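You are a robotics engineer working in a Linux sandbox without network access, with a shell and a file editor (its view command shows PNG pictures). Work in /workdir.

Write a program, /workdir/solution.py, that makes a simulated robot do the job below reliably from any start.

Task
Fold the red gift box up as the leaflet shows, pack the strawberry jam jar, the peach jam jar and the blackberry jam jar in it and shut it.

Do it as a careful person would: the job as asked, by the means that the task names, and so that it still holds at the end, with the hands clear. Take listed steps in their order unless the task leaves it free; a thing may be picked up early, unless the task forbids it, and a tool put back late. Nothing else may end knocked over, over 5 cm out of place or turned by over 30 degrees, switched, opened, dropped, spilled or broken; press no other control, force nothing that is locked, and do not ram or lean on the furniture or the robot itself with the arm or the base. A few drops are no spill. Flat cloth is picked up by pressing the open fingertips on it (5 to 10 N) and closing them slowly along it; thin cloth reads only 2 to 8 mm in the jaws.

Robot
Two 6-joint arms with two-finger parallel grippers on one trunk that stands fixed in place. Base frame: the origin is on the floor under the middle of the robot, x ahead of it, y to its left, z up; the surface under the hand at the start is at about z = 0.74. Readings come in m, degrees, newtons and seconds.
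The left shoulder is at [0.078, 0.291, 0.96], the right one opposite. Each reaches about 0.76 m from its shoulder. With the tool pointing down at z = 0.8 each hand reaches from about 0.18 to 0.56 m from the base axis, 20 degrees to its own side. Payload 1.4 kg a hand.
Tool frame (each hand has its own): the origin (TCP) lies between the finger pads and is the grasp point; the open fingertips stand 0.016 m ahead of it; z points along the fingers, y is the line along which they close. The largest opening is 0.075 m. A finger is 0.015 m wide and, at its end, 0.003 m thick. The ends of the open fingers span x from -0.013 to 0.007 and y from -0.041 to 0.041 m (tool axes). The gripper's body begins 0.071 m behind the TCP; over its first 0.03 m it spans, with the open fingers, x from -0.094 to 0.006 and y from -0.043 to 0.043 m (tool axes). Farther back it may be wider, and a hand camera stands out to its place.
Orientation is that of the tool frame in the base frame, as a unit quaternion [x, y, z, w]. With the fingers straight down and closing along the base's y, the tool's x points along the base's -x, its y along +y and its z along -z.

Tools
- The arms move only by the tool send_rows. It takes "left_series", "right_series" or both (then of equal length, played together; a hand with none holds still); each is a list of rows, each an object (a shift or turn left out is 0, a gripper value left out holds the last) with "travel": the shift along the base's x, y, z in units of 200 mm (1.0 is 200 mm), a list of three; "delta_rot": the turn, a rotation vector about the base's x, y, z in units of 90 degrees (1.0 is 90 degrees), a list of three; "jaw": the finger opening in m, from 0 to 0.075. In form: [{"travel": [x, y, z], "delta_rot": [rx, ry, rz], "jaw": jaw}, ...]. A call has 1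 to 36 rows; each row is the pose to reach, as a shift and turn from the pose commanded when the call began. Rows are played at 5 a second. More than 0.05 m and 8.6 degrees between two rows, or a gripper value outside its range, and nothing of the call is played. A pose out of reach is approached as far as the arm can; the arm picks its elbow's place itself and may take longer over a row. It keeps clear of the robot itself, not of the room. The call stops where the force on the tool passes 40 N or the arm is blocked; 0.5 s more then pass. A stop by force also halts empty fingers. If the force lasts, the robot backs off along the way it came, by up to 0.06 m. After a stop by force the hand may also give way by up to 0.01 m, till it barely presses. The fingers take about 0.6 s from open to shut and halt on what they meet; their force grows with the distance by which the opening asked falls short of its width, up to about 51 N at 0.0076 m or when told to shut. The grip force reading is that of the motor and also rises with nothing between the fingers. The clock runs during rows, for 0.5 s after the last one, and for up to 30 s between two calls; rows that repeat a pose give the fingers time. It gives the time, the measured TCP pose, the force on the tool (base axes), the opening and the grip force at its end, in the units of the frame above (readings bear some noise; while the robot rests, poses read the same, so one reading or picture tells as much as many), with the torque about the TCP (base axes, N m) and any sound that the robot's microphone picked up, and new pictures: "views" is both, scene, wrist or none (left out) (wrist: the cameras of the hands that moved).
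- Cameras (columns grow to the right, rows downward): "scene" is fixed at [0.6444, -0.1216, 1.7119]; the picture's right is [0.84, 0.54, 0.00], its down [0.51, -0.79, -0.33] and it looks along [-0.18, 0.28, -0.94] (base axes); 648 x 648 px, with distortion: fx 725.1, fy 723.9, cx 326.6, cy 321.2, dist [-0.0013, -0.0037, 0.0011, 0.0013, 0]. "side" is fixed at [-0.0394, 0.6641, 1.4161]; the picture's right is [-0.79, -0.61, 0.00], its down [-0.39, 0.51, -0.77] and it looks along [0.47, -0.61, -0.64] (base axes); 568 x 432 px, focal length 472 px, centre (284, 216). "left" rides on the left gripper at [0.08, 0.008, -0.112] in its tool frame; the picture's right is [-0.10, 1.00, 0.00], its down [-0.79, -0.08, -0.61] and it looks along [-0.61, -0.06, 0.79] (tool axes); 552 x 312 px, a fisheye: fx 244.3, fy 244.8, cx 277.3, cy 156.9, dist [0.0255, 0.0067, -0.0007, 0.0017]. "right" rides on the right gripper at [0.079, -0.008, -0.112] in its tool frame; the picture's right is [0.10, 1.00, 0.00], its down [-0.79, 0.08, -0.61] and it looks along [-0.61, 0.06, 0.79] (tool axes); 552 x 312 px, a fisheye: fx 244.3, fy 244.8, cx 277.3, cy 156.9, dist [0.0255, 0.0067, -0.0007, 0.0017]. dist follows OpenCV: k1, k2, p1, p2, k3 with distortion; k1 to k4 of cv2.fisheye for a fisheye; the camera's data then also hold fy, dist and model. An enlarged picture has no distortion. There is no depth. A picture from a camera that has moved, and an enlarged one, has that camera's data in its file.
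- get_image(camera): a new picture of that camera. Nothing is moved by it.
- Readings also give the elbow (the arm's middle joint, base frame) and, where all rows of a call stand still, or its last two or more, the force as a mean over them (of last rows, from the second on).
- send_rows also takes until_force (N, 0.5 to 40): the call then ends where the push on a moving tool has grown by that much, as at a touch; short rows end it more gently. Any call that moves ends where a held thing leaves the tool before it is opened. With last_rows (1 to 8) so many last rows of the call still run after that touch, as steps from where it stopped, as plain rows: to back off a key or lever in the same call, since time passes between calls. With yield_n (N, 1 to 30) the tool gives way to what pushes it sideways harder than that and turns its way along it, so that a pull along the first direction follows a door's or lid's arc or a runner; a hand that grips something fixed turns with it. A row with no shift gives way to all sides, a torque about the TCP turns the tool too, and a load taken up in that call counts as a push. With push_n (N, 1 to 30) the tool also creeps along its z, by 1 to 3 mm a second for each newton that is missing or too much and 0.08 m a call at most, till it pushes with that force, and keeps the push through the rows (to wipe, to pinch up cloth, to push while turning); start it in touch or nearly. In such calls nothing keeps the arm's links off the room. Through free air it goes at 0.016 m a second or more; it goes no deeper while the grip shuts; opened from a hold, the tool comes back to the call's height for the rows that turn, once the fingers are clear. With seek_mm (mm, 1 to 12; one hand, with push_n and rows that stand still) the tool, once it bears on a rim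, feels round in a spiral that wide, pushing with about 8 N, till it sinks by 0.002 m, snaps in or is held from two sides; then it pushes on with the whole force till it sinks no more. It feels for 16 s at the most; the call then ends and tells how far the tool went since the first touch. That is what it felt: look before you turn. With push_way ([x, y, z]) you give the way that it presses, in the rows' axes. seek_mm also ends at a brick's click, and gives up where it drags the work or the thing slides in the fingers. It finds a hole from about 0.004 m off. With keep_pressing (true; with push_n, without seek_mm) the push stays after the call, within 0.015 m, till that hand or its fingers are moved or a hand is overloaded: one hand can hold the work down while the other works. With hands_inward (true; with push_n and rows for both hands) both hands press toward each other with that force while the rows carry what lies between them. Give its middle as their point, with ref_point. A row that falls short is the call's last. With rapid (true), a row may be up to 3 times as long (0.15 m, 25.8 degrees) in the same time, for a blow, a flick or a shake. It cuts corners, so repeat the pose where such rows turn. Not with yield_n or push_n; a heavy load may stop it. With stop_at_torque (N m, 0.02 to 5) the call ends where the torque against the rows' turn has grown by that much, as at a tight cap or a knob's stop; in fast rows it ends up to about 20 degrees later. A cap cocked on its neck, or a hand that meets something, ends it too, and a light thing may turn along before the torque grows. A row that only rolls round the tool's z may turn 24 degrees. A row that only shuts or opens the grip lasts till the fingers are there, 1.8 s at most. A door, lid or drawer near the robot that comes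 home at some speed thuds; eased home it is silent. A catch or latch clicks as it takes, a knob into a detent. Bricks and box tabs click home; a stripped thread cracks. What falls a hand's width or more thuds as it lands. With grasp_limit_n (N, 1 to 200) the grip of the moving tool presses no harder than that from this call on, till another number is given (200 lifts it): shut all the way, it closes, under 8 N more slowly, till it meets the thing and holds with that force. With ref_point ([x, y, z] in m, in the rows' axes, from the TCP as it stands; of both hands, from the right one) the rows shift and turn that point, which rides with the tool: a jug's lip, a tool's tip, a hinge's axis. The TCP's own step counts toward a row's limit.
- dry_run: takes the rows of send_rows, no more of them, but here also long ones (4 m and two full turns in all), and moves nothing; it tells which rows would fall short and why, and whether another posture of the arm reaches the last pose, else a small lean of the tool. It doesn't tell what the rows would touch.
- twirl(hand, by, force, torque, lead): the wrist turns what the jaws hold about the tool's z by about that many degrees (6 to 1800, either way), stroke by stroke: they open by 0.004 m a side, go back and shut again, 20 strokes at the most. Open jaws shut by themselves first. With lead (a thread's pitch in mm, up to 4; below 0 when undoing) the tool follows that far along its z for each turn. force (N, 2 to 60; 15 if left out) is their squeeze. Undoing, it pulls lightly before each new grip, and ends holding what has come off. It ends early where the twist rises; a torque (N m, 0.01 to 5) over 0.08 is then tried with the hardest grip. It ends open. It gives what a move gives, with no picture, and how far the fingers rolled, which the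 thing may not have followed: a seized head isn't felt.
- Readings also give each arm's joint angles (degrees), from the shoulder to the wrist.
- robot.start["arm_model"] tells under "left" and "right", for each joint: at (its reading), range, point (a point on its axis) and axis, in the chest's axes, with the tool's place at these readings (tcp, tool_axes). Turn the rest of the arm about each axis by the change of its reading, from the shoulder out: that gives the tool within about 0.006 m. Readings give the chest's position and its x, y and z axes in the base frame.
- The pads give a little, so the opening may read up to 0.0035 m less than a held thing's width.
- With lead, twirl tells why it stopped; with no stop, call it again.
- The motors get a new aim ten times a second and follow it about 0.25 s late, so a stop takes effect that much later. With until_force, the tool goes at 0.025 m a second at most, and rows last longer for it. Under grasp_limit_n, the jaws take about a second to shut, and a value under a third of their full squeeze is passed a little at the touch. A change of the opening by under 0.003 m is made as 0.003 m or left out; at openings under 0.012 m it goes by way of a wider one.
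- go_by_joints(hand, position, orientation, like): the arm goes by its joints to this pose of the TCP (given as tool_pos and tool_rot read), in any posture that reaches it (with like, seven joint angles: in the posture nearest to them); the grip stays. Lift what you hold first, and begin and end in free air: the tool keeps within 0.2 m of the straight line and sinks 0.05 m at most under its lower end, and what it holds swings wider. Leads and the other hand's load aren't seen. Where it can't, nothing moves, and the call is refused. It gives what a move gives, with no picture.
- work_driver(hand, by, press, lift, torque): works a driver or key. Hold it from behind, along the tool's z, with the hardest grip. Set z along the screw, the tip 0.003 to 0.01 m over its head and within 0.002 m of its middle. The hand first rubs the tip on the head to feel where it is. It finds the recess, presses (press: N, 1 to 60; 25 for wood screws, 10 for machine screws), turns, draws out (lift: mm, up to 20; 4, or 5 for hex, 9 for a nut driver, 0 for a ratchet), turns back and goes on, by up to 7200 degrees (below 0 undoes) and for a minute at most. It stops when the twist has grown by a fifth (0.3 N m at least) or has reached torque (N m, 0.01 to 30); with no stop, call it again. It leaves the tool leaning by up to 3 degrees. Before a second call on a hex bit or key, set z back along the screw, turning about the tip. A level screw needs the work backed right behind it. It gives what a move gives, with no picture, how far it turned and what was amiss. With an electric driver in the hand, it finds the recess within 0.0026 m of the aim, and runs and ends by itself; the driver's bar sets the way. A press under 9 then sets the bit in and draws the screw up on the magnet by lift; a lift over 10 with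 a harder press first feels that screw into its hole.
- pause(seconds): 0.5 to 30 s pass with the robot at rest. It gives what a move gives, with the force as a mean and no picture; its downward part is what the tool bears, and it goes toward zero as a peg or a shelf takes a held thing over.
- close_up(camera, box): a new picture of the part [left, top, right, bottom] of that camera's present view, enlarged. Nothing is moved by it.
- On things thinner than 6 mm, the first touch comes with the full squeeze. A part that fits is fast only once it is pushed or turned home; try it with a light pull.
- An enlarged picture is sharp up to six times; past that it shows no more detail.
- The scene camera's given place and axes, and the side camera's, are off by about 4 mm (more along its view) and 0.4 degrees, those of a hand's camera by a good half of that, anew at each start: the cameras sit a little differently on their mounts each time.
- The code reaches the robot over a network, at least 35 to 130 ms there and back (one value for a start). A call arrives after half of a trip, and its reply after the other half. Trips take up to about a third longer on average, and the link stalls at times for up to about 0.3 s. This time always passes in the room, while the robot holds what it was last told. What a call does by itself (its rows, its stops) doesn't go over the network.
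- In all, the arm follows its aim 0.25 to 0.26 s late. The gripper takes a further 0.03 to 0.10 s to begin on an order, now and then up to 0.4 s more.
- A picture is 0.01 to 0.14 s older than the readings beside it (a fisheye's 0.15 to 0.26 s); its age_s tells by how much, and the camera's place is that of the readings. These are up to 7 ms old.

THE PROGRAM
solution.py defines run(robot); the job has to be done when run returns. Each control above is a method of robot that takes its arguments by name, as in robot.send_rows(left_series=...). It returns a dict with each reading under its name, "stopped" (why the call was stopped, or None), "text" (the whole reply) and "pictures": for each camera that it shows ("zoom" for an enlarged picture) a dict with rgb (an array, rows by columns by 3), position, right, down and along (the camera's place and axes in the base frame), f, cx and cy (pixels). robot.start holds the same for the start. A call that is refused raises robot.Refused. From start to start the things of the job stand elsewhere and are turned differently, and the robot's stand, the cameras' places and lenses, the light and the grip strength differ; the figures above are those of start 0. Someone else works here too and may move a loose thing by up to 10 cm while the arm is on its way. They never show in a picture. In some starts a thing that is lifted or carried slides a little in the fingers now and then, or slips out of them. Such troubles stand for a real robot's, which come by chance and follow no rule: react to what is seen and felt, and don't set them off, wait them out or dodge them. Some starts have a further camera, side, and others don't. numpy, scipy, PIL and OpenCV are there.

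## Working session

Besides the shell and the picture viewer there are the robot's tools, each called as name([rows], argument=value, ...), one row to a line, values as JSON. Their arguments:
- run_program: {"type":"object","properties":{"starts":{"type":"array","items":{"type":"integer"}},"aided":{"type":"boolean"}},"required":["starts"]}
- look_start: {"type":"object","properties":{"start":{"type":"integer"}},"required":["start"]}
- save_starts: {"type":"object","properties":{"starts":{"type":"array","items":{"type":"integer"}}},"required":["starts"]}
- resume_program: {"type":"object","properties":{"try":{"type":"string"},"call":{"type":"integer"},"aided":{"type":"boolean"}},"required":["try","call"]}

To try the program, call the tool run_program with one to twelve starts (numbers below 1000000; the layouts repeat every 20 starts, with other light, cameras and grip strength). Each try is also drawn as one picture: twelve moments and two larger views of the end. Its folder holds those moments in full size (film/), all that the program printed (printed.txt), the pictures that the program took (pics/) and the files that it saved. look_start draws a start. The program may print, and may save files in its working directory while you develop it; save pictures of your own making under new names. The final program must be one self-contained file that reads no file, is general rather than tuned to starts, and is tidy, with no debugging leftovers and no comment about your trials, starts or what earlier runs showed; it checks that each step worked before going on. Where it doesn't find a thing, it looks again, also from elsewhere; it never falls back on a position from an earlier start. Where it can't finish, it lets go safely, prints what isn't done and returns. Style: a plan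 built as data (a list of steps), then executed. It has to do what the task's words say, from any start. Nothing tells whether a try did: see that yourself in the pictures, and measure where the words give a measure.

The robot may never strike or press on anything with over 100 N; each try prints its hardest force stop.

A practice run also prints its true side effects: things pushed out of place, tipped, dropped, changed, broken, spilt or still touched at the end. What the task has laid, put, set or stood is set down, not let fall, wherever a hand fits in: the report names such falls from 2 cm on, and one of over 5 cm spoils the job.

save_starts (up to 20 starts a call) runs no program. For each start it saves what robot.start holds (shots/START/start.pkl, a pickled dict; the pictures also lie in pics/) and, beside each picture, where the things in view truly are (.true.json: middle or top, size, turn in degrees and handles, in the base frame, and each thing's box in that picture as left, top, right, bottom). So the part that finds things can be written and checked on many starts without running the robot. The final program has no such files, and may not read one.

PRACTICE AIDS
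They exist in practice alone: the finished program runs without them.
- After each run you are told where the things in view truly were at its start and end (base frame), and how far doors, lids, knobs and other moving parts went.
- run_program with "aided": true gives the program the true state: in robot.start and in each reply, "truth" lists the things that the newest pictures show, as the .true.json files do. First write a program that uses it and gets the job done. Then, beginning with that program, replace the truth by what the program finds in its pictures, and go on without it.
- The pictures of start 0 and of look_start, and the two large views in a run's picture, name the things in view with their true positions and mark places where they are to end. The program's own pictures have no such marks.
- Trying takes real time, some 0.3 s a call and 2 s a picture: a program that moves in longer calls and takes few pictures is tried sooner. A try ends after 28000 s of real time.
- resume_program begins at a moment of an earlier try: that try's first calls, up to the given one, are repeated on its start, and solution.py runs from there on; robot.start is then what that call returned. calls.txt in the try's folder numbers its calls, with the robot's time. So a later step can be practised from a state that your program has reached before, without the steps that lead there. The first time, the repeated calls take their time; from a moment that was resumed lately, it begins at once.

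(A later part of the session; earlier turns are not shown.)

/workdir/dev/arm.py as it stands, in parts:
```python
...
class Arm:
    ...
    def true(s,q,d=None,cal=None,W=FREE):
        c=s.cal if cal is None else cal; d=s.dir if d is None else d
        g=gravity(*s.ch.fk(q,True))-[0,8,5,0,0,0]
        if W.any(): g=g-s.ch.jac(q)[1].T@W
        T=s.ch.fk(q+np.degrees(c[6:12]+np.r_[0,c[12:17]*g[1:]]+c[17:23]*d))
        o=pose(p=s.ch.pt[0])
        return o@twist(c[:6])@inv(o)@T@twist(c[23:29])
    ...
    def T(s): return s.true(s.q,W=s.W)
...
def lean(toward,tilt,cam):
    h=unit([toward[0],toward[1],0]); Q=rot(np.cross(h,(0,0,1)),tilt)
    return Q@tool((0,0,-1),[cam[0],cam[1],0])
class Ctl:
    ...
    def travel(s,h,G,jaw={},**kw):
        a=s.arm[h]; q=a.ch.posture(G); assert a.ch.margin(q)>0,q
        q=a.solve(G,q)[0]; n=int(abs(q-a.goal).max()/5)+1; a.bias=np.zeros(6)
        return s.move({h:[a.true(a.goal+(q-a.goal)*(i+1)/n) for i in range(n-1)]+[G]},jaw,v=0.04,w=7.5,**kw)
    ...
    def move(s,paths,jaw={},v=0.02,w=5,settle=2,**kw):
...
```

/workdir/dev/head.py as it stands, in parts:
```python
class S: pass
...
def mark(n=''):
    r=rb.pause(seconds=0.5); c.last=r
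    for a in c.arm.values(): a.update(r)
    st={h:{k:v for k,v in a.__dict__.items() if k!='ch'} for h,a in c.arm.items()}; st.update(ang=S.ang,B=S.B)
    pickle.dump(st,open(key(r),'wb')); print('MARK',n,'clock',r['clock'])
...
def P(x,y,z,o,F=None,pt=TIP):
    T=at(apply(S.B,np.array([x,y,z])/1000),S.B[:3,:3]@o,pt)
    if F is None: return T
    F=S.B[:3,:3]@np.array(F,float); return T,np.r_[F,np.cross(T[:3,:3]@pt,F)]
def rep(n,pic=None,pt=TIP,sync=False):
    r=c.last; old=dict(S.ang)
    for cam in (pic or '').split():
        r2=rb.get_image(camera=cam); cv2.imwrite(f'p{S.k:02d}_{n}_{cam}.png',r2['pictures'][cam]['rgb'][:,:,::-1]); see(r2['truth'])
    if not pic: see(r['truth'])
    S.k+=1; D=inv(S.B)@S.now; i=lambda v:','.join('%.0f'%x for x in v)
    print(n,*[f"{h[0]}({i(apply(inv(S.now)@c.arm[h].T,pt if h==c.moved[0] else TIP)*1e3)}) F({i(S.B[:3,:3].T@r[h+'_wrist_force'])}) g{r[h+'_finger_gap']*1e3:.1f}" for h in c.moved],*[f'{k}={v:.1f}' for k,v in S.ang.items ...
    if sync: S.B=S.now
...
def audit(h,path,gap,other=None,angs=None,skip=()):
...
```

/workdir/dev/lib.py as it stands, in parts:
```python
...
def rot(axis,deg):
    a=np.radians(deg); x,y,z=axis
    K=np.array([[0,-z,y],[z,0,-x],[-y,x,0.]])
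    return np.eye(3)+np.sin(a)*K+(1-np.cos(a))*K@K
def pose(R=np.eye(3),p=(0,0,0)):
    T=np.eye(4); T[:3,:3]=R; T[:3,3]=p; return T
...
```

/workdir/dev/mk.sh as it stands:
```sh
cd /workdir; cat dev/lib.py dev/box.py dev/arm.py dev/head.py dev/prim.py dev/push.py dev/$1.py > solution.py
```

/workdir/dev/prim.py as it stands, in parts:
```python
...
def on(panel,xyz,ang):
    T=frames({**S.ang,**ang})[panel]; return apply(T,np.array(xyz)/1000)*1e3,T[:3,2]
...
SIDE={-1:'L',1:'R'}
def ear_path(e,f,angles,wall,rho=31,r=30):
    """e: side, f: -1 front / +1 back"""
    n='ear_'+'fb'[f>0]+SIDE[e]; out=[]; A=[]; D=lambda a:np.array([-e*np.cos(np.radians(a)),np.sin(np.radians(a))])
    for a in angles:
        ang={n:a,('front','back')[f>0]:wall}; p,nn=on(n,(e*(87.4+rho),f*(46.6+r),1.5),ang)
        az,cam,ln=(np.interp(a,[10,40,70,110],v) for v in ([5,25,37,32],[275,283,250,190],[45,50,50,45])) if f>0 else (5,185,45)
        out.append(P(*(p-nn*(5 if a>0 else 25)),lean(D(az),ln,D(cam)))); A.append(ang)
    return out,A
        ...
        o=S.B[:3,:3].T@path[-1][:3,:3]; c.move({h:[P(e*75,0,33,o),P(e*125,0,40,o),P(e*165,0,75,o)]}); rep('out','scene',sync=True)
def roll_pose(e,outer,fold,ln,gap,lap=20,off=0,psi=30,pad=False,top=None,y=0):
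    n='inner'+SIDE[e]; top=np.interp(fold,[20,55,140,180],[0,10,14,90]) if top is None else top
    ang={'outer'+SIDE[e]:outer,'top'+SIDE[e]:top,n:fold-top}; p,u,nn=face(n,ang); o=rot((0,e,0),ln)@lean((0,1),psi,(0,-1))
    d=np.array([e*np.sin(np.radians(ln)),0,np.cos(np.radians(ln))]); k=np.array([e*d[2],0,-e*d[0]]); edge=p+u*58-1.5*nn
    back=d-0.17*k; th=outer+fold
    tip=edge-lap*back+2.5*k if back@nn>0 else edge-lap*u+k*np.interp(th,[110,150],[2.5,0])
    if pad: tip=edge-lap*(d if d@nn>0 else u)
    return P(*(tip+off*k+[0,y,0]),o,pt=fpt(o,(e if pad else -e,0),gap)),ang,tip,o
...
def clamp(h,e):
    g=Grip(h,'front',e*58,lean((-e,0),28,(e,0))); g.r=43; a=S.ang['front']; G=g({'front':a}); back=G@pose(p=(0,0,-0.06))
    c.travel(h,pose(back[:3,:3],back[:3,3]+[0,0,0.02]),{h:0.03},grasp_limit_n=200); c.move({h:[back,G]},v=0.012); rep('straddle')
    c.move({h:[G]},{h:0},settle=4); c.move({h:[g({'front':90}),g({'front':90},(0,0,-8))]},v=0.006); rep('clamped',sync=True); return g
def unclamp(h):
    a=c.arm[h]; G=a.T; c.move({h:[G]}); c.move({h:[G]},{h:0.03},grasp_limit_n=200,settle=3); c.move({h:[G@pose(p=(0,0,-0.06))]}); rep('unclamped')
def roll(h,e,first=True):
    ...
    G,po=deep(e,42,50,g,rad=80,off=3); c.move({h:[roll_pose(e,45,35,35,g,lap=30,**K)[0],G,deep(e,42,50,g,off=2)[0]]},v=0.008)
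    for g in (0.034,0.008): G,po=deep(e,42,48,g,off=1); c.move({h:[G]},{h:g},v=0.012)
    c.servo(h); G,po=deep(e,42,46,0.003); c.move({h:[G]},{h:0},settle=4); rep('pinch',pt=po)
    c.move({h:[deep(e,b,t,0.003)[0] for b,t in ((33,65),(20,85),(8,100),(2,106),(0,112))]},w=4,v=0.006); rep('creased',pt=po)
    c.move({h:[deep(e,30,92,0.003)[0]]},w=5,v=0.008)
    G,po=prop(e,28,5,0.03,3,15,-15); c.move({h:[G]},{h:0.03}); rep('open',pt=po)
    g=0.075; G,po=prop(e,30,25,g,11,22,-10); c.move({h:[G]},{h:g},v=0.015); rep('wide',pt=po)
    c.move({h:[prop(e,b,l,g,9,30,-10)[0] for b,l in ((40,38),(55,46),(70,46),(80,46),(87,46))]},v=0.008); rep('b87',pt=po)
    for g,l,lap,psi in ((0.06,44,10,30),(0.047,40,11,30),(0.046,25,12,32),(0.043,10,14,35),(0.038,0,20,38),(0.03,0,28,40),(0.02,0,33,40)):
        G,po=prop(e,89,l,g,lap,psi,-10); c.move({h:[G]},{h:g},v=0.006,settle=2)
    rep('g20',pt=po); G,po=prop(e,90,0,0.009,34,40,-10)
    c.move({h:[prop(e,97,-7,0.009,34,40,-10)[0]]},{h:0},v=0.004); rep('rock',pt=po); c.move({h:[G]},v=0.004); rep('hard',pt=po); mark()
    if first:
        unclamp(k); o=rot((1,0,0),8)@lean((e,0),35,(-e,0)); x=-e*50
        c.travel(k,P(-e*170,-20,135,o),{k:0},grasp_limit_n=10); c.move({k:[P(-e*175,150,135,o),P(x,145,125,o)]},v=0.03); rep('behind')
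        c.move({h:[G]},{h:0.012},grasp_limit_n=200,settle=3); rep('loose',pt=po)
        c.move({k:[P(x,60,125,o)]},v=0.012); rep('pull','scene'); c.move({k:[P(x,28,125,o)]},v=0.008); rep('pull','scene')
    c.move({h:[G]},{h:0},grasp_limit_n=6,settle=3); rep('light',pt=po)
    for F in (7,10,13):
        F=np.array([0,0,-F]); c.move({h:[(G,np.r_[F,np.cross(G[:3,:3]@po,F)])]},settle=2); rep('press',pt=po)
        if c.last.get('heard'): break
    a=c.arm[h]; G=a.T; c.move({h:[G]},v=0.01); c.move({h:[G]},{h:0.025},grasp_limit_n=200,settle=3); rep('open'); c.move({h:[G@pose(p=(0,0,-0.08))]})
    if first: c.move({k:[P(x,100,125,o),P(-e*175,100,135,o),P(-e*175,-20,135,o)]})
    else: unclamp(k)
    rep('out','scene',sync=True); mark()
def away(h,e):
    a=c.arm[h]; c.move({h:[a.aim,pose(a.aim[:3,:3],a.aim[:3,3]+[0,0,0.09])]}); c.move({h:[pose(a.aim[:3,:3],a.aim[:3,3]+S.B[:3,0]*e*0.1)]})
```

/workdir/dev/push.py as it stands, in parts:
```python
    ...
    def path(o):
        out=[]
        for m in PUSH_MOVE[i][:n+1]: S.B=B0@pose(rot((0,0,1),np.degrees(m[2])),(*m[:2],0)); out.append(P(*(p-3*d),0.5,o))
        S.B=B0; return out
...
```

```bash
cd /workdir
python3 - <<'E'
s=open('/workdir/dev/prim.py').read()
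i=s.index("def ear_path"); j=s.index("def roll_pose")
s=s[:i]+'''def ear_path(e,f,angles,wall=None,rho=31,r=28):
    """e: side, f: -1 front / +1 back"""
    n='ear_'+'fb'[f>0]+SIDE[e]; out=[]; A=[]; D=lambda a:np.array([-e*np.cos(np.radians(a)),np.sin(np.radians(a))])
    for a in angles:
        w=wall or (np.interp(a,[0,40,90,130,165],[80,88,80,64,56]) if f>0 else 88)
        ang={n:a,('front','back')[f>0]:w}; p,nn=on(n,(e*(87.4+rho),f*(46.6+r),1.5),ang)
        az,cam,ln=(np.interp(a,[10,40,70,110],v) for v in ([5,25,37,32],[275,283,250,190],[45,50,50,45])) if f>0 else (np.interp(a,[90,150],[5,-15]),np.interp(a,[90,150],[185,165]),45)
        out.append(P(*(p-nn*(np.interp(a,[110,170],[5,2]) if a>0 else 25)),lean(D(az),ln,D(cam)))); A.append(ang)
    return out,A
def ears(h,e,fs=(1,-1)):
    for f in fs:
        w=('front','back')[f>0]
        p0,_=ear_path(e,f,(0,),S.ang[w]); path,A=ear_path(e,f,np.arange(5,171,15))
        far=p0[0]@pose(p=(0,0,-0.05)); audit(h,[far]+p0+path,0,angs=[{},{}]+A,skip=[k for k in A[0] if 'ear' in k])
        c.travel(h,far,{h:0},grasp_limit_n=10); c.move({h:p0}); rep('behind')
        c.move({h:path[:7]},v=0.008); rep('a95'); c.move({h:path[7:]},v=0.008); rep('a170','scene')
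        o=S.B[:3,:3].T@path[-1][:3,:3]; c.move({h:[P(e*55,f*12,35,o),P(e*70,0,70,o),P(e*130,0,90,o)]}); rep('out','scene',sync=True)
def pull(h,e):
    o=rot((1,0,0),8)@lean((-e,0),35,(e,0)); x=e*50
    c.travel(h,P(e*175,20,135,o),{h:0},grasp_limit_n=10); c.move({h:[P(e*175,150,135,o),P(x,145,125,o)]},v=0.03); rep('behind')
    c.move({h:[P(x,42,125,o)]},v=0.012); rep('pull','scene'); c.move({h:[P(x,80,125,o),P(e*175,80,135,o),P(e*185,0,135,o)]}); rep('out','scene',sync=True)
'''+s[j:]
i=s.index("    if first:\n"); j=s.index("    c.move({h:[G]},{h:0},grasp_limit_n=6")
s=s[:i]+s[j:]
i=s.index("    if first: c.move"); j=s.index("    rep('out','scene',sync=True); mark()\ndef away")
s=s[:i]+s[j:]
s=s.replace("(0.046,25,12,32),(0.043,10,14,35),(0.038,0,20,38),(0.03,0,28,40),(0.02,0,33,40)","(0.046,25,12,30),(0.043,10,14,30),(0.038,0,20,30),(0.03,0,28,30),(0.02,0,33,30)").replace("0.009,34,40,-10","0.009,36,30,-10")
open('/workdir/dev/prim.py','w').write(s)
E
cat > dev/e28.py <<'E'
def main():
    away('right',1); clamp('right',1); mark(); ears('left',-1); mark(); unclamp('right'); away('right',1); clamp('left',-1); ears('right',1); mark(); pull('right',1); mark()
E
sh dev/mk.sh e28; python3 dev/dry.py 343.1
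```

```text
out r(130,-0,90) F(0,1,-0) g2.0 box -0,-0,-0,0,0 
MARK  clock -1.0
IK miss right 0.058512953522983135 [ 33.7592  71.6111  16.3108  66.6508  62.1291 -58.8145]
ABORT

dry ok, calls 36
  check left {'back': (2, 13), 'wingL': (2, 7), 'joints': (28, 8), 'arms': (23, 13), 'mount': (86, 6)}
check tight before report 5 {'leftarms': -10}
  check left {'front': (0, 13), 'joints': (21, 0), 'arms': (31, 13), 'mount': (69, 0)}
  check right {'back': (4, 13), 'wingR': (2, 7), 'joints': (45, 0), 'arms': (23, 13), 'mount': (136, 6)}
check tight before report 15 {'rightarms': -7}
check tight before report 16 {'rightarms': -12}
  check right {'front': (1, 13), 'joints': (44, 0), 'arms': (31, 13), 'mount': (126, 1)}
IK miss right 0.058512953522983135 [ 33.7592  71.6111  16.3108  66.6508  62.1291 -58.8145]
ABORT
```

```bash
cd /workdir; sed -i "s/c.move({h:\[P(e\*55,f\*12,35,o),P(e\*70,0,70,o),P(e\*130,0,90,o)\]})/c.move({h:[P(e*66,f*14,35,o),P(e*76,f*6,66,o),P(e*130,0,90,o)]})/; s/g=Grip(h,'front',e\*58,lean((-e,0),28,(e,0)))/g=Grip(h,'front',e*60,lean((-e,0),32,(e,0)))/; s/g.r=43/g.r=46/" dev/prim.py
cat > dev/e28.py <<'E'
def main():
    away('right',1); clamp('left',-1); mark(); ears('right',1); mark(); unclamp('left'); away('left',-1); clamp('right',1); ears('left',-1); mark(); pull('left',-1); mark()
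E
sh dev/mk.sh e28; python3 dev/dry.py 343.1
```

```text
dry ok, calls 39
  check right {'back': (4, 13), 'wingR': (2, 7), 'joints': (45, 0), 'arms': (31, 13), 'mount': (136, 6)}
check tight before report 4 {'rightarms': -3}
  check right {'front': (1, 13), 'joints': (44, 0), 'arms': (38, 13), 'mount': (126, 1)}
  check left {'back': (2, 13), 'wingL': (2, 7), 'joints': (28, 8), 'arms': (31, 13), 'mount': (86, 6)}
  check left {'front': (0, 13), 'joints': (21, 0), 'arms': (38, 13), 'mount': (69, 0)}
```

resume_program(try="046_start10", call=155, aided=true)

```text
start 10: the program ran to its end; ended at 458 s after 53 calls; force stops 0; side effects: gift front is still touched; picture: runs/059_start10/film.png
truly, at the start (base frame, m): red gift box middle [0.349, 0.135, 0.741], turned -94.0 degrees; strawberry jam jar middle [0.284, -0.252, 0.761], turned -77.0 degrees; red gift box inside top [0.353, 0.135, 0.743], turned -94.0 degrees; peach jam jar middle [0.357, -0.235, 0.761], turned -77.0 degrees; blackberry jam jar middle [0.43, -0.218, 0.761], turned -77.0 degrees; tasting jar tray middle [0.357, -0.235, 0.746], turned -77.0 degrees; red gift box front wall middle [0.274, 0.14, 0.741], turned to 0.0 degrees (shut 90.0, open 0.0); red gift box right front ear middle [0.268, 0.033, 0.741], turned to -0.0 degrees (shut 90.0, open 0.0); red gift box right outer wall middle [0.341, 0.015, 0.741], turned to -0.0 degrees (shut 90.0, open 0.0); red gift box right inner wall middle [0.336, -0.049, 0.741], turned to -0.0 degrees (shut 90.0, open 0.0); red gift box back wall middle [0.425, 0.13, 0.741], turned to -0.0 degrees (shut 90.0, open 0.0); red gift box right wall top middle [0.338, -0.017, 0.741], turned to -0.0 degrees (shut 90.0, open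 0.0); red gift box right back ear middle [0.415, 0.022, 0.741], turned to 0.0 degrees (shut 90.0, open 0.0); red gift box left front ear middle [0.283, 0.247, 0.741], turned to -0.0 degrees (shut 90.0, open 0.0); red gift box left outer wall middle [0.358, 0.255, 0.741], turned to -0.0 degrees (shut 90.0, open 0.0); red gift box left back ear middle [0.43, 0.237, 0.741], turned to 0.0 degrees (shut 90.0, open 0.0)
truly, at the end (base frame, m): red gift box middle [0.405, 0.127, 0.741], turned -84.0 degrees; strawberry jam jar middle [0.284, -0.252, 0.761], turned -77.0 degrees; red gift box inside top [0.409, 0.128, 0.743], turned -84.0 degrees; peach jam jar middle [0.357, -0.235, 0.761], turned -77.0 degrees; blackberry jam jar middle [0.43, -0.218, 0.761], turned -77.0 degrees; red gift box right front ear middle [0.387, 0.036, 0.769], turned to 85.3 degrees (shut 90.0, open 0.0); red gift box front wall middle [0.359, 0.123, 0.77], turned to 88.8 degrees (shut 90.0, open 0.0); red gift box right back ear middle [0.446, 0.044, 0.772], turned to 91.1 degrees (shut 90.0, open 0.0); red gift box right outer wall middle [0.417, 0.008, 0.742], turned to 0.9 degrees (shut 90.0, open 0.0); red gift box right wall top middle [0.421, -0.024, 0.742], turned to -0.7 degrees (shut 90.0, open 0.0); red gift box back wall middle [0.457, 0.133, 0.77], turned to 79.6 degrees (shut 90.0, open 0.0); red gift box left lid wing middle [0.458, 0.234, 0.843], turned to 1.8 degrees (shut 90.0, open 0.0); red gift box right lid wing middle [0.479, 0.034, 0.843], turned to 0.5 degrees (shut 90.0, open 0.0); red gift box left inner wall middle [0.387, 0.309, 0.752], turned to 19.6 degrees (shut 90.0, open 0.0); red gift box right inner wall middle [0.423, -0.054, 0.752], turned to 20.1 degrees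 (shut 90.0, open 0.0); red gift box lid middle [0.469, 0.134, 0.843], turned to 1.4 degrees (shut 90.0, open 0.0)
truly, parts that move: red gift box front wall turns from 90 (shut) to 0 (open) degrees: 0 at the start, -0.1 to 141.9 on the way, 88.8 at the end; red gift box right front ear turns from 90 (shut) to 0 (open) degrees: -0 at the start, -8.5 to 163.3 on the way, 85.3 at the end; red gift box right outer wall turns from 90 (shut) to 0 (open) degrees: -0 at the start, -0.2 to 1.1 on the way, 0.9 at the end; red gift box right inner wall turns from 90 (shut) to 0 (open) degrees: -0 at the start, -0 to 54.6 on the way, 20.1 at the end; red gift box back wall turns from 90 (shut) to 0 (open) degrees: -0 at the start, -0.1 to 140 on the way, 79.6 at the end; red gift box right wall top turns from 90 (shut) to 0 (open) degrees: -0 at the start, -0.7 to -0 on the way, -0.7 at the end; red gift box right back ear turns from 90 (shut) to 0 (open) degrees: 0 at the start, -7.3 to 172 on the way, 91.1 at the end; red gift box left front ear turns from 90 (shut) to 0 (open) degrees: -0 at the start, -8.5 to 160 on the way, 83.9 at the end
straddle l(-53,-61,30) F(-3,-1,1) g29.7 box -0,-0,-0,1,0 
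clamped l(-52,-49,34) F(1,-3,8) g2.6 front=87.9 box -1,10,-0,1,0 
MARK  clock 359.8
  check right {'back': (4, 13), 'wingR': (2, 7), 'joints': (45, 0), 'arms': (33, 12), 'mount': (146, 6)}
behind r(119,79,19) F(1,-7,1) g0.0 box 0,0,-0,2,0 
a95 r(98,27,30) F(1,1,-2) g0.0 ear_bR=79.8 box 1,-2,-1,2,0 
a170 r(61,53,24) F(4,-7,2) g0.0 back=53.9 ear_bR=172.0 box 1,-1,-1,1,0 
out r(131,2,86) F(-2,3,-2) g0.0 ear_bR=91.2 box 1,-1,-1,1,0 
  check right {'front': (1, 13), 'joints': (45, 12), 'arms': (39, 13), 'mount': (142, 1)}
behind r(119,-72,28) F(2,-3,3) g0.0 back=61.4 box -0,0,0,1,0 
a95 r(98,-20,25) F(4,-5,2) g0.0 ear_fR=80.3 box -1,0,0,1,0 
a170 r(60,-32,28) F(-2,5,-1) g0.0 ear_fR=163.3 box -1,0,0,2,0 
out r(132,-2,90) F(-3,4,-2) g0.0 ear_fR=85.4 box -1,0,0,1,0 
MARK  clock 391.6
unclamped l(-82,-54,85) F(2,-0,-2) g30.4 front=75.9 box -1,1,0,1,0 
straddle r(53,-56,31) F(3,-3,2) g30.0 back=63.0 box -1,1,0,1,0 
clamped r(51,-50,32) F(-1,-0,8) g2.6 front=87.9 back=63.6 box -1,10,0,1,0 
  check left {'back': (2, 13), 'wingL': (2, 7), 'joints': (33, 9), 'arms': (35, 12), 'mount': (108, 6)}
behind l(-119,78,13) F(-1,-1,1) g0.0 box 0,0,0,2,0 
a95 l(-98,14,32) F(-1,3,-3) g0.0 front=88.9 ear_bL=22.7 wingL=1.7 outerR=1.0 box 6,2,-2,2,0 
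a170 l(-67,50,28) F(-2,-3,2) g0.0 back=70.8 lid=1.1 box 6,2,-2,1,0 
out l(-136,-6,88) F(1,-0,-3) g0.0 box 6,2,-2,1,0 
  check left {'front': (0, 13), 'joints': (19, 12), 'arms': (36, 13), 'mount': (112, 0)}
behind l(-120,-73,28) F(-1,-0,2) g0.0 box 0,-0,-0,2,0 
a95 l(-95,-19,27) F(-1,-3,2) g0.0 ear_fL=85.0 box 0,-0,-0,2,0 
a170 l(-60,-34,27) F(-2,5,-2) g0.0 ear_fL=160.0 box -0,-1,-0,2,0 
out l(-132,4,88) F(2,-5,-1) g0.0 ear_fL=83.9 box -0,-1,1,1,0 
MARK  clock 444.5
behind l(-49,142,119) F(-0,-1,2) g0.0 box -0,0,0,2,0 
pull l(-52,46,124) F(0,5,0) g0.0 front=90.3 back=93.0 lid=3.5 box -0,-1,0,3,1 
out l(-184,-1,132) F(-1,4,-0) g0.0 front=88.8 back=79.6 lid=1.4 box -0,-1,0,1,0 
MARK  clock 457.6
```

```bash
cd /workdir
python3 - <<'E'
s=open('/workdir/dev/prim.py').read()
s=s.replace("p,nn=on(n,(e*(87.4+rho),","rho=np.interp(a,[70,130],[22,31]); p,nn=on(n,(e*(87.4+rho),")
s=s.replace("np.interp(a,[90,150],[5,-15]),np.interp(a,[90,150],[185,165])","np.interp(a,[90,160],[5,-22]),np.interp(a,[90,160],[185,158])")
s=s.replace("path,A=ear_path(e,f,np.arange(5,171,15))","path,A=ear_path(e,f,np.linspace(5,175 if f>0 else 192,12))")
open('/workdir/dev/prim.py','w').write(s)
E
grep pause runs/059_start10/calls.txt | tail -4; cat > dev/e29.py <<'E'
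def main():
    ears('left',-1); pull('left',-1); mark(); roll('left',-1); mark()
E
sh dev/mk.sh e29; python3 dev/dry.py 444.5
```

```text
162 359.8 s pause
177 391.6 s pause
201 444.5 s pause
208 457.6 s pause
a95 l(-84,-20,30) F(1,0,-0) g2.0 box -0,0,0,0,0 
a170 l(-57,-52,29) F(1,0,-0) g2.0 box -0,0,0,0,0 
IK miss left 0.00807885611030135 [  -8.6245   36.7488   93.935    73.9269   49.3046 -118.    ]
ABORT

dry ok, calls 9
  check left {'back': (0, 13), 'wingL': (-1, 6), 'joints': (35, 9), 'arms': (30, 12), 'mount': (121, 6)}
  check left {'front': (-1, 13), 'joints': (12, 11), 'arms': (30, 13), 'mount': (108, 0)}
IK miss left 0.00807885611030135 [  -8.6245   36.7488   93.935    73.9269   49.3046 -118.    ]
ABORT
```

```bash
cd /workdir; sed -i 's/np.interp(a,\[90,160\],\[185,158\])/185/' dev/prim.py; sh dev/mk.sh e29; python3 dev/dry.py 444.5
```

```text
dry ok, calls 43
  check left {'back': (0, 13), 'wingL': (-1, 6), 'joints': (35, 9), 'arms': (30, 12), 'mount': (121, 6)}
  check left {'front': (-1, 13), 'joints': (24, 0), 'arms': (32, 12), 'mount': (108, 0)}
```

resume_program(try="059_start10", call=201, aided=true)

```text
start 10: the program ran to its end; ended at 559 s after 61 calls; force stops 0; side effects: gift front is still touched; picture: runs/060_start10/film.png
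truly, at the start (base frame, m): red gift box middle [0.349, 0.135, 0.741], turned -94.0 degrees; strawberry jam jar middle [0.284, -0.252, 0.761], turned -77.0 degrees; red gift box inside top [0.353, 0.135, 0.743], turned -94.0 degrees; peach jam jar middle [0.357, -0.235, 0.761], turned -77.0 degrees; blackberry jam jar middle [0.43, -0.218, 0.761], turned -77.0 degrees; tasting jar tray middle [0.357, -0.235, 0.746], turned -77.0 degrees; red gift box front wall middle [0.274, 0.14, 0.741], turned to 0.0 degrees (shut 90.0, open 0.0); red gift box right front ear middle [0.268, 0.033, 0.741], turned to -0.0 degrees (shut 90.0, open 0.0); red gift box right outer wall middle [0.341, 0.015, 0.741], turned to -0.0 degrees (shut 90.0, open 0.0); red gift box right inner wall middle [0.336, -0.049, 0.741], turned to -0.0 degrees (shut 90.0, open 0.0); red gift box back wall middle [0.425, 0.13, 0.741], turned to -0.0 degrees (shut 90.0, open 0.0); red gift box right wall top middle [0.338, -0.017, 0.741], turned to -0.0 degrees (shut 90.0, open 0.0); red gift box right back ear middle [0.415, 0.022, 0.741], turned to 0.0 degrees (shut 90.0, open 0.0); red gift box left front ear middle [0.283, 0.247, 0.741], turned to -0.0 degrees (shut 90.0, open 0.0); red gift box left outer wall middle [0.358, 0.255, 0.741], turned to -0.0 degrees (shut 90.0, open 0.0); red gift box left back ear middle [0.43, 0.237, 0.741], turned to 0.0 degrees (shut 90.0, open 0.0)
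truly, at the end (base frame, m): red gift box middle [0.407, 0.124, 0.741], turned -85.0 degrees; strawberry jam jar middle [0.284, -0.252, 0.761], turned -77.0 degrees; red gift box inside top [0.411, 0.124, 0.743], turned -85.0 degrees; peach jam jar middle [0.357, -0.235, 0.761], turned -77.0 degrees; blackberry jam jar middle [0.43, -0.218, 0.761], turned -77.0 degrees; red gift box right front ear middle [0.387, 0.033, 0.769], turned to 85.2 degrees (shut 90.0, open 0.0); red gift box front wall middle [0.36, 0.12, 0.77], turned to 89.1 degrees (shut 90.0, open 0.0); red gift box left wall top middle [0.4, 0.211, 0.8], turned to 80.3 degrees (shut 90.0, open 0.0); red gift box right outer wall middle [0.416, 0.004, 0.742], turned to 0.8 degrees (shut 90.0, open 0.0); red gift box left front ear middle [0.373, 0.209, 0.769], turned to 89.4 degrees (shut 90.0, open 0.0); red gift box right back ear middle [0.455, 0.041, 0.775], turned to 91.0 degrees (shut 90.0, open 0.0); red gift box left inner wall middle [0.4, 0.208, 0.772], turned to 98.9 degrees (shut 90.0, open 0.0); red gift box left outer wall middle [0.4, 0.215, 0.771], turned to 89.6 degrees (shut 90.0, open 0.0); red gift box right wall top middle [0.419, -0.028, 0.742], turned to -0.6 degrees (shut 90.0, open 0.0); red gift box left lid wing middle [0.47, 0.22, 0.84], turned to 57.6 degrees (shut 90.0, open 0.0); red gift box left back ear middle [0.442, 0.215, 0.775], turned to 89.2 degrees (shut 90.0, open 0.0)
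truly, parts that move: red gift box front wall turns from 90 (shut) to 0 (open) degrees: 0 at the start, 0 to 91.4 on the way, 89.1 at the end; red gift box right front ear turns from 90 (shut) to 0 (open) degrees: -0 at the start, -1.1 to 163.3 on the way, 85.2 at the end; red gift box right outer wall turns from 90 (shut) to 0 (open) degrees: -0 at the start, -0 to 1 on the way, 0.8 at the end; red gift box right inner wall turns from 90 (shut) to 0 (open) degrees: -0 at the start, -0 to 20.1 on the way, 20.1 at the end; red gift box back wall turns from 90 (shut) to 0 (open) degrees: -0 at the start, -0 to 93 on the way, 61.7 at the end; red gift box right wall top turns from 90 (shut) to 0 (open) degrees: -0 at the start, -0.7 to -0 on the way, -0.6 at the end; red gift box right back ear turns from 90 (shut) to 0 (open) degrees: 0 at the start, -1.3 to 172 on the way, 91 at the end; red gift box left front ear turns from 90 (shut) to 0 (open) degrees: -0 at the start, -1.1 to 172 on the way, 89.4 at the end
  check left {'back': (0, 13), 'wingL': (-1, 6), 'joints': (35, 9), 'arms': (30, 12), 'mount': (121, 6)}
behind l(-110,78,15) F(-0,1,2) g0.0 box -0,0,0,2,0 
a95 l(-104,20,28) F(-5,3,-3) g0.0 front=89.2 ear_bL=65.2 wingL=88.5 box 3,2,-2,2,0 
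a170 l(-69,51,23) F(-3,-4,3) g0.0 back=55.4 ear_bL=160.8 wingL=54.9 box 3,2,-2,1,0 
out l(-133,-7,89) F(1,0,-3) g0.0 ear_bL=84.5 box 3,2,-2,1,0 
  check left {'front': (-1, 13), 'joints': (22, 0), 'arms': (30, 12), 'mount': (118, 0)}
behind l(-110,-73,27) F(-1,0,2) g0.0 back=63.0 box 0,0,-0,1,0 
a95 l(-86,-19,29) F(1,-4,1) g0.0 ear_fL=104.2 box 0,0,-0,1,0 
a170 l(-58,-42,27) F(-2,6,-2) g0.0 ear_fL=172.0 box -1,-1,1,1,0 
out l(-131,3,88) F(2,-4,0) g0.0 ear_fL=92.6 wingL=51.2 box -1,-1,1,1,0 
behind l(-81,149,119) F(-5,2,2) g0.0 back=58.9 lid=-0.3 tuck=19.0 box 2,2,-2,1,0 
pull l(-59,45,123) F(-0,5,2) g0.0 front=91.4 back=93.0 lid=2.9 box 2,-0,-1,3,2 
out l(-187,-5,133) F(-1,3,-0) g0.0 front=89.4 back=79.9 lid=1.4 box 1,-0,-1,1,0 
MARK  clock 490.6
under l(-205,-17,3) F(-3,0,5) g59.7 box 0,0,-0,2,0 
b70 l(-97,-15,92) F(-3,0,1) g60.1 wingL=86.1 outerL=62.2 topL=12.8 innerL=52.8 box 0,0,-0,1,0 
pinch l(-137,-11,40) F(3,-3,0) g2.6 wingL=55.0 outerL=40.8 topL=-1.0 innerL=7.3 box -0,-1,1,2,0 
creased l(-149,-10,5) F(-3,-3,3) g2.6 back=58.4 outerL=0.3 topL=99.9 innerL=11.3 box -0,-1,1,2,0 
open l(-148,-13,27) F(0,-0,3) g29.7 wingL=64.7 outerL=17.1 topL=54.2 innerL=19.8 box -0,-1,1,1,0 
wide l(-143,-11,17) F(-1,3,-1) g74.9 ear_fL=94.1 wingL=57.6 outerL=19.7 topL=51.5 box -0,-1,1,1,0 
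b87 l(-99,-6,50) F(-3,2,-2) g74.9 ear_fL=92.6 ear_bL=85.1 outerL=82.3 box -0,-1,1,1,0 
g20 l(-91,-3,33) F(-0,-1,6) g20.5 back=61.6 ear_bL=89.9 outerL=90.3 topL=97.8 innerL=59.8 box -0,-1,1,1,0 
rock l(-86,-5,33) F(-9,-4,8) g17.8 ear_fL=96.6 ear_bL=90.6 outerL=90.7 topL=90.3 innerL=70.8 box 0,0,-0,1,0 
hard l(-90,-5,34) F(2,2,4) g8.6 ear_fL=89.4 ear_bL=89.4 outerL=89.9 topL=69.1 innerL=110.9 box 0,0,-0,2,0 
MARK  clock 549.4
light l(-90,-4,33) F(1,1,3) g9.2 topL=69.5 innerL=110.5 box 0,0,-0,1,0 
   KEY heard click
press l(-91,-4,33) F(0,-3,13) g9.6 topL=80.6 innerL=99.8 box 0,0,-0,1,0 click
open l(-83,4,38) F(0,-0,-3) g25.4 innerL=98.9 box 0,0,-0,1,0 
out l(-87,-40,104) F(1,3,-0) g25.4 box 0,0,1,1,0 
MARK  clock 558.3
MARK  clock 559.4
```

```bash
cd /workdir
ls runs/060_start10 runs/060_start10/film; python3 -c "
import cv2,numpy as np
a=[cv2.imread('runs/060_start10/'+f) for f in ('p02_a170_scene.png','p09_pull_scene.png')]
a=[cv2.resize(x[100:500,100:500],None,fx=2,fy=2,interpolation=cv2.INTER_CUBIC) for x in a]
cv2.imwrite('/tmp/v.png',np.hstack(a))"
```

```text
runs/060_start10:
calls.txt
film
film.png
p02_a170_scene.png
p03_out_scene.png
p06_a170_scene.png
p07_out_scene.png
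p09_pull_scene.png
p10_out_scene.png
p24_out_scene.png
pics
printed.txt
solution.py

runs/060_start10/film:
00_342s.png
01_363s.png
02_406s.png
03_429s.png
04_458s.png
05_464s.png
06_475s.png
07_485s.png
08_489s.png
09_516s.png
10_557s.png
11_559s.png
```

View /tmp/v.png

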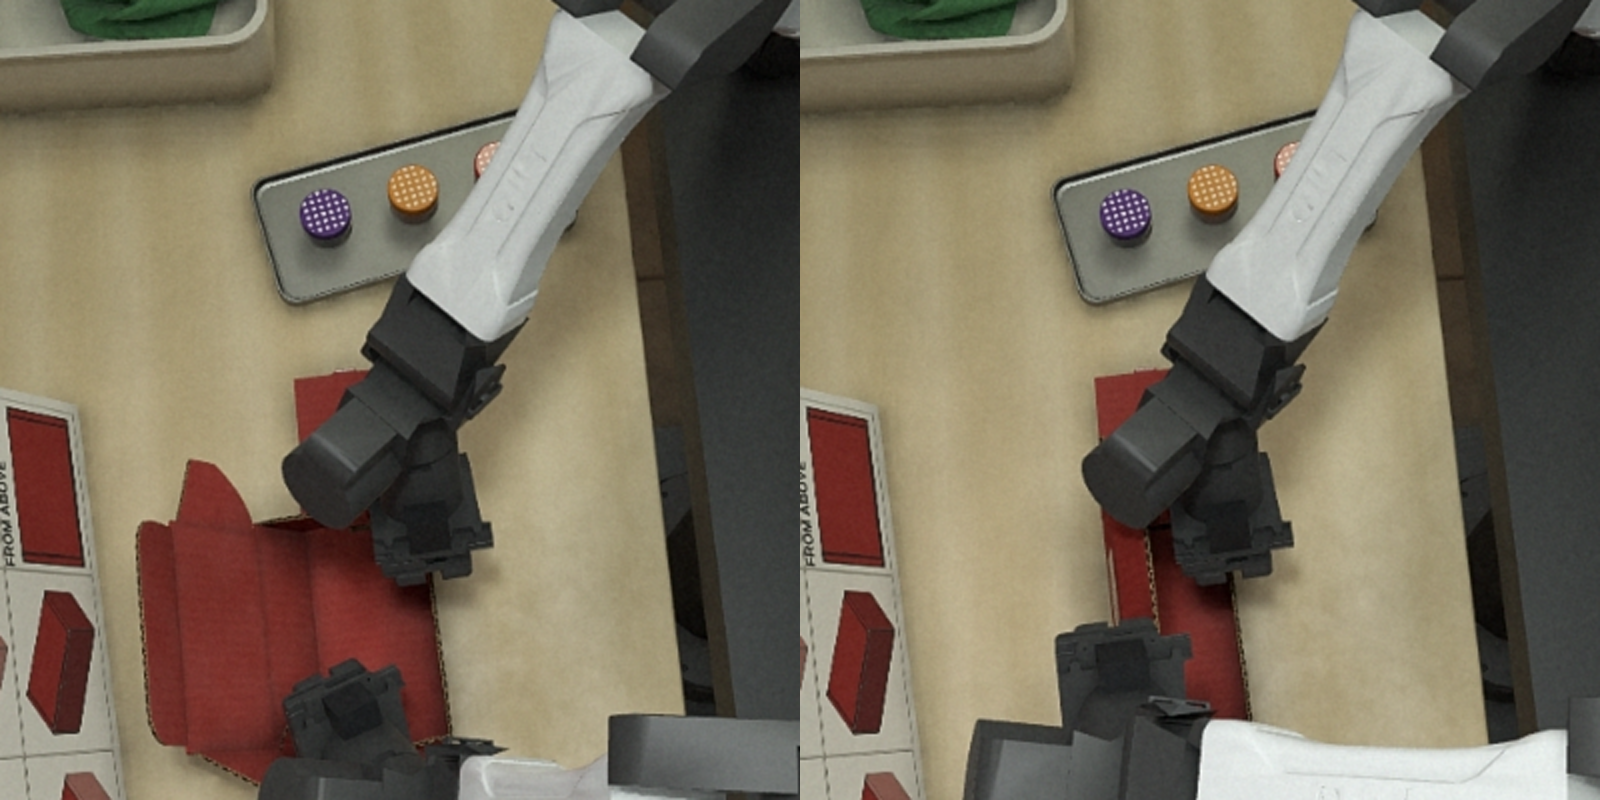

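```bash
cd /workdir; python3 - <<'E'
import json,numpy as np,glob
for i in range(20):
    T=json.load(open(glob.glob(f'shots/{i}/pics/*scene.true.json')[0]))['things'] if glob.glob(f'shots/{i}/pics/*scene.true.json') else json.load(open(glob.glob(f'shots/{i}/*scene.true.json')[0]))['things']
    d={t['name']:t for t in T}; b=d['red gift box']; t=d.get('tasting jar tray')
    js=[v for k,v in d.items() if k.endswith('jam jar')]
    c=np.mean([j['centre'] for j in js],0); a=np.radians(js[0]['yaw']); 
    if t: c=np.array(t['centre']); a=np.radians(t['yaw'])
    C=np.array([c[:2]+sx*0.06*np.array([np.cos(a),np.sin(a)])+sy*0.13*np.array([-np.sin(a),np.cos(a)]) for sx in(-1,1) for sy in(-1,1)]); C=C[np.argsort(-C[:,1])[:2]]; C=C[np.argsort(C[:,0])]
    print(i,np.round(b['centre'][:2],2),round(b['yaw']),'tray',c[:2].round(2),round(np.degrees(a)),'left corners',C.round(2).tolist(),len(js),[k for k in d if 'gift' not in k and 'jar' not in k])
E
```

```text
0 [0.41 0.13] -24 tray [ 0.42 -0.14] -77 left corners [[0.28, -0.11], [0.54, -0.05]] 3 []
1 [0.37 0.31] -71 tray [ 0.36 -0.08] -83 left corners [[0.22, -0.04], [0.48, -0.0]] 3 []
2 [0.44 0.17] -67 tray [ 0.49 -0.18] -86 left corners [[0.36, -0.13], [0.62, -0.11]] 3 []
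3 [0.4  0.25] -96 tray [ 0.4  -0.21] -90 left corners [[0.28, -0.15], [0.54, -0.15]] 3 []
4 [0.37 0.3 ] -106 tray [ 0.44 -0.1 ] -78 left corners [[0.3, -0.06], [0.56, -0.01]] 3 []
5 [0.37 0.13] -64 tray [ 0.37 -0.14] -98 left corners [[0.25, -0.07], [0.51, -0.1]] 3 []
6 [0.41 0.18] -36 tray [ 0.47 -0.09] -83 left corners [[0.33, -0.05], [0.59, -0.02]] 3 []
7 [0.31 0.17] -142 tray [ 0.39 -0.26] -91 left corners [[0.26, -0.2], [0.52, -0.21]] 3 []
8 [0.33 0.25] -86 tray [ 0.45 -0.08] -91 left corners [[0.32, -0.02], [0.58, -0.02]] 3 []
9 [0.36 0.08] -97 tray [ 0.37 -0.25] -89 left corners [[0.24, -0.19], [0.5, -0.18]] 3 []
10 [0.35 0.14] -94 tray [ 0.36 -0.24] -77 left corners [[0.22, -0.21], [0.47, -0.15]] 3 []
11 [0.28 0.16] -94 tray [ 0.31 -0.24] -99 left corners [[0.19, -0.16], [0.45, -0.2]] 3 []
12 [0.32 0.14] -98 tray [ 0.37 -0.24] -97 left corners [[0.25, -0.17], [0.5, -0.2]] 3 []
13 [0.4  0.35] -70 tray [ 0.44 -0.08] -91 left corners [[0.31, -0.01], [0.57, -0.02]] 3 ['washing basket', 'green t-shirt']
14 [0.41 0.24] -102 tray [ 0.41 -0.13] -96 left corners [[0.29, -0.06], [0.55, -0.08]] 3 []
15 [0.32 0.22] -97 tray [ 0.36 -0.12] -100 left corners [[0.24, -0.04], [0.5, -0.08]] 3 []
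16 [0.47 0.19] -76 tray [ 0.54 -0.17] -98 left corners [[0.42, -0.09], [0.67, -0.13]] 3 []
17 [0.29 0.1 ] -108 tray [ 0.3  -0.21] -96 left corners [[0.18, -0.13], [0.44, -0.16]] 3 []
18 [0.41 0.24] -96 tray [ 0.42 -0.09] -101 left corners [[0.3, -0.01], [0.56, -0.06]] 3 []
19 [0.42 0.23] -115 tray [ 0.43 -0.15] -82 left corners [[0.3, -0.11], [0.55, -0.07]] 3 []
```

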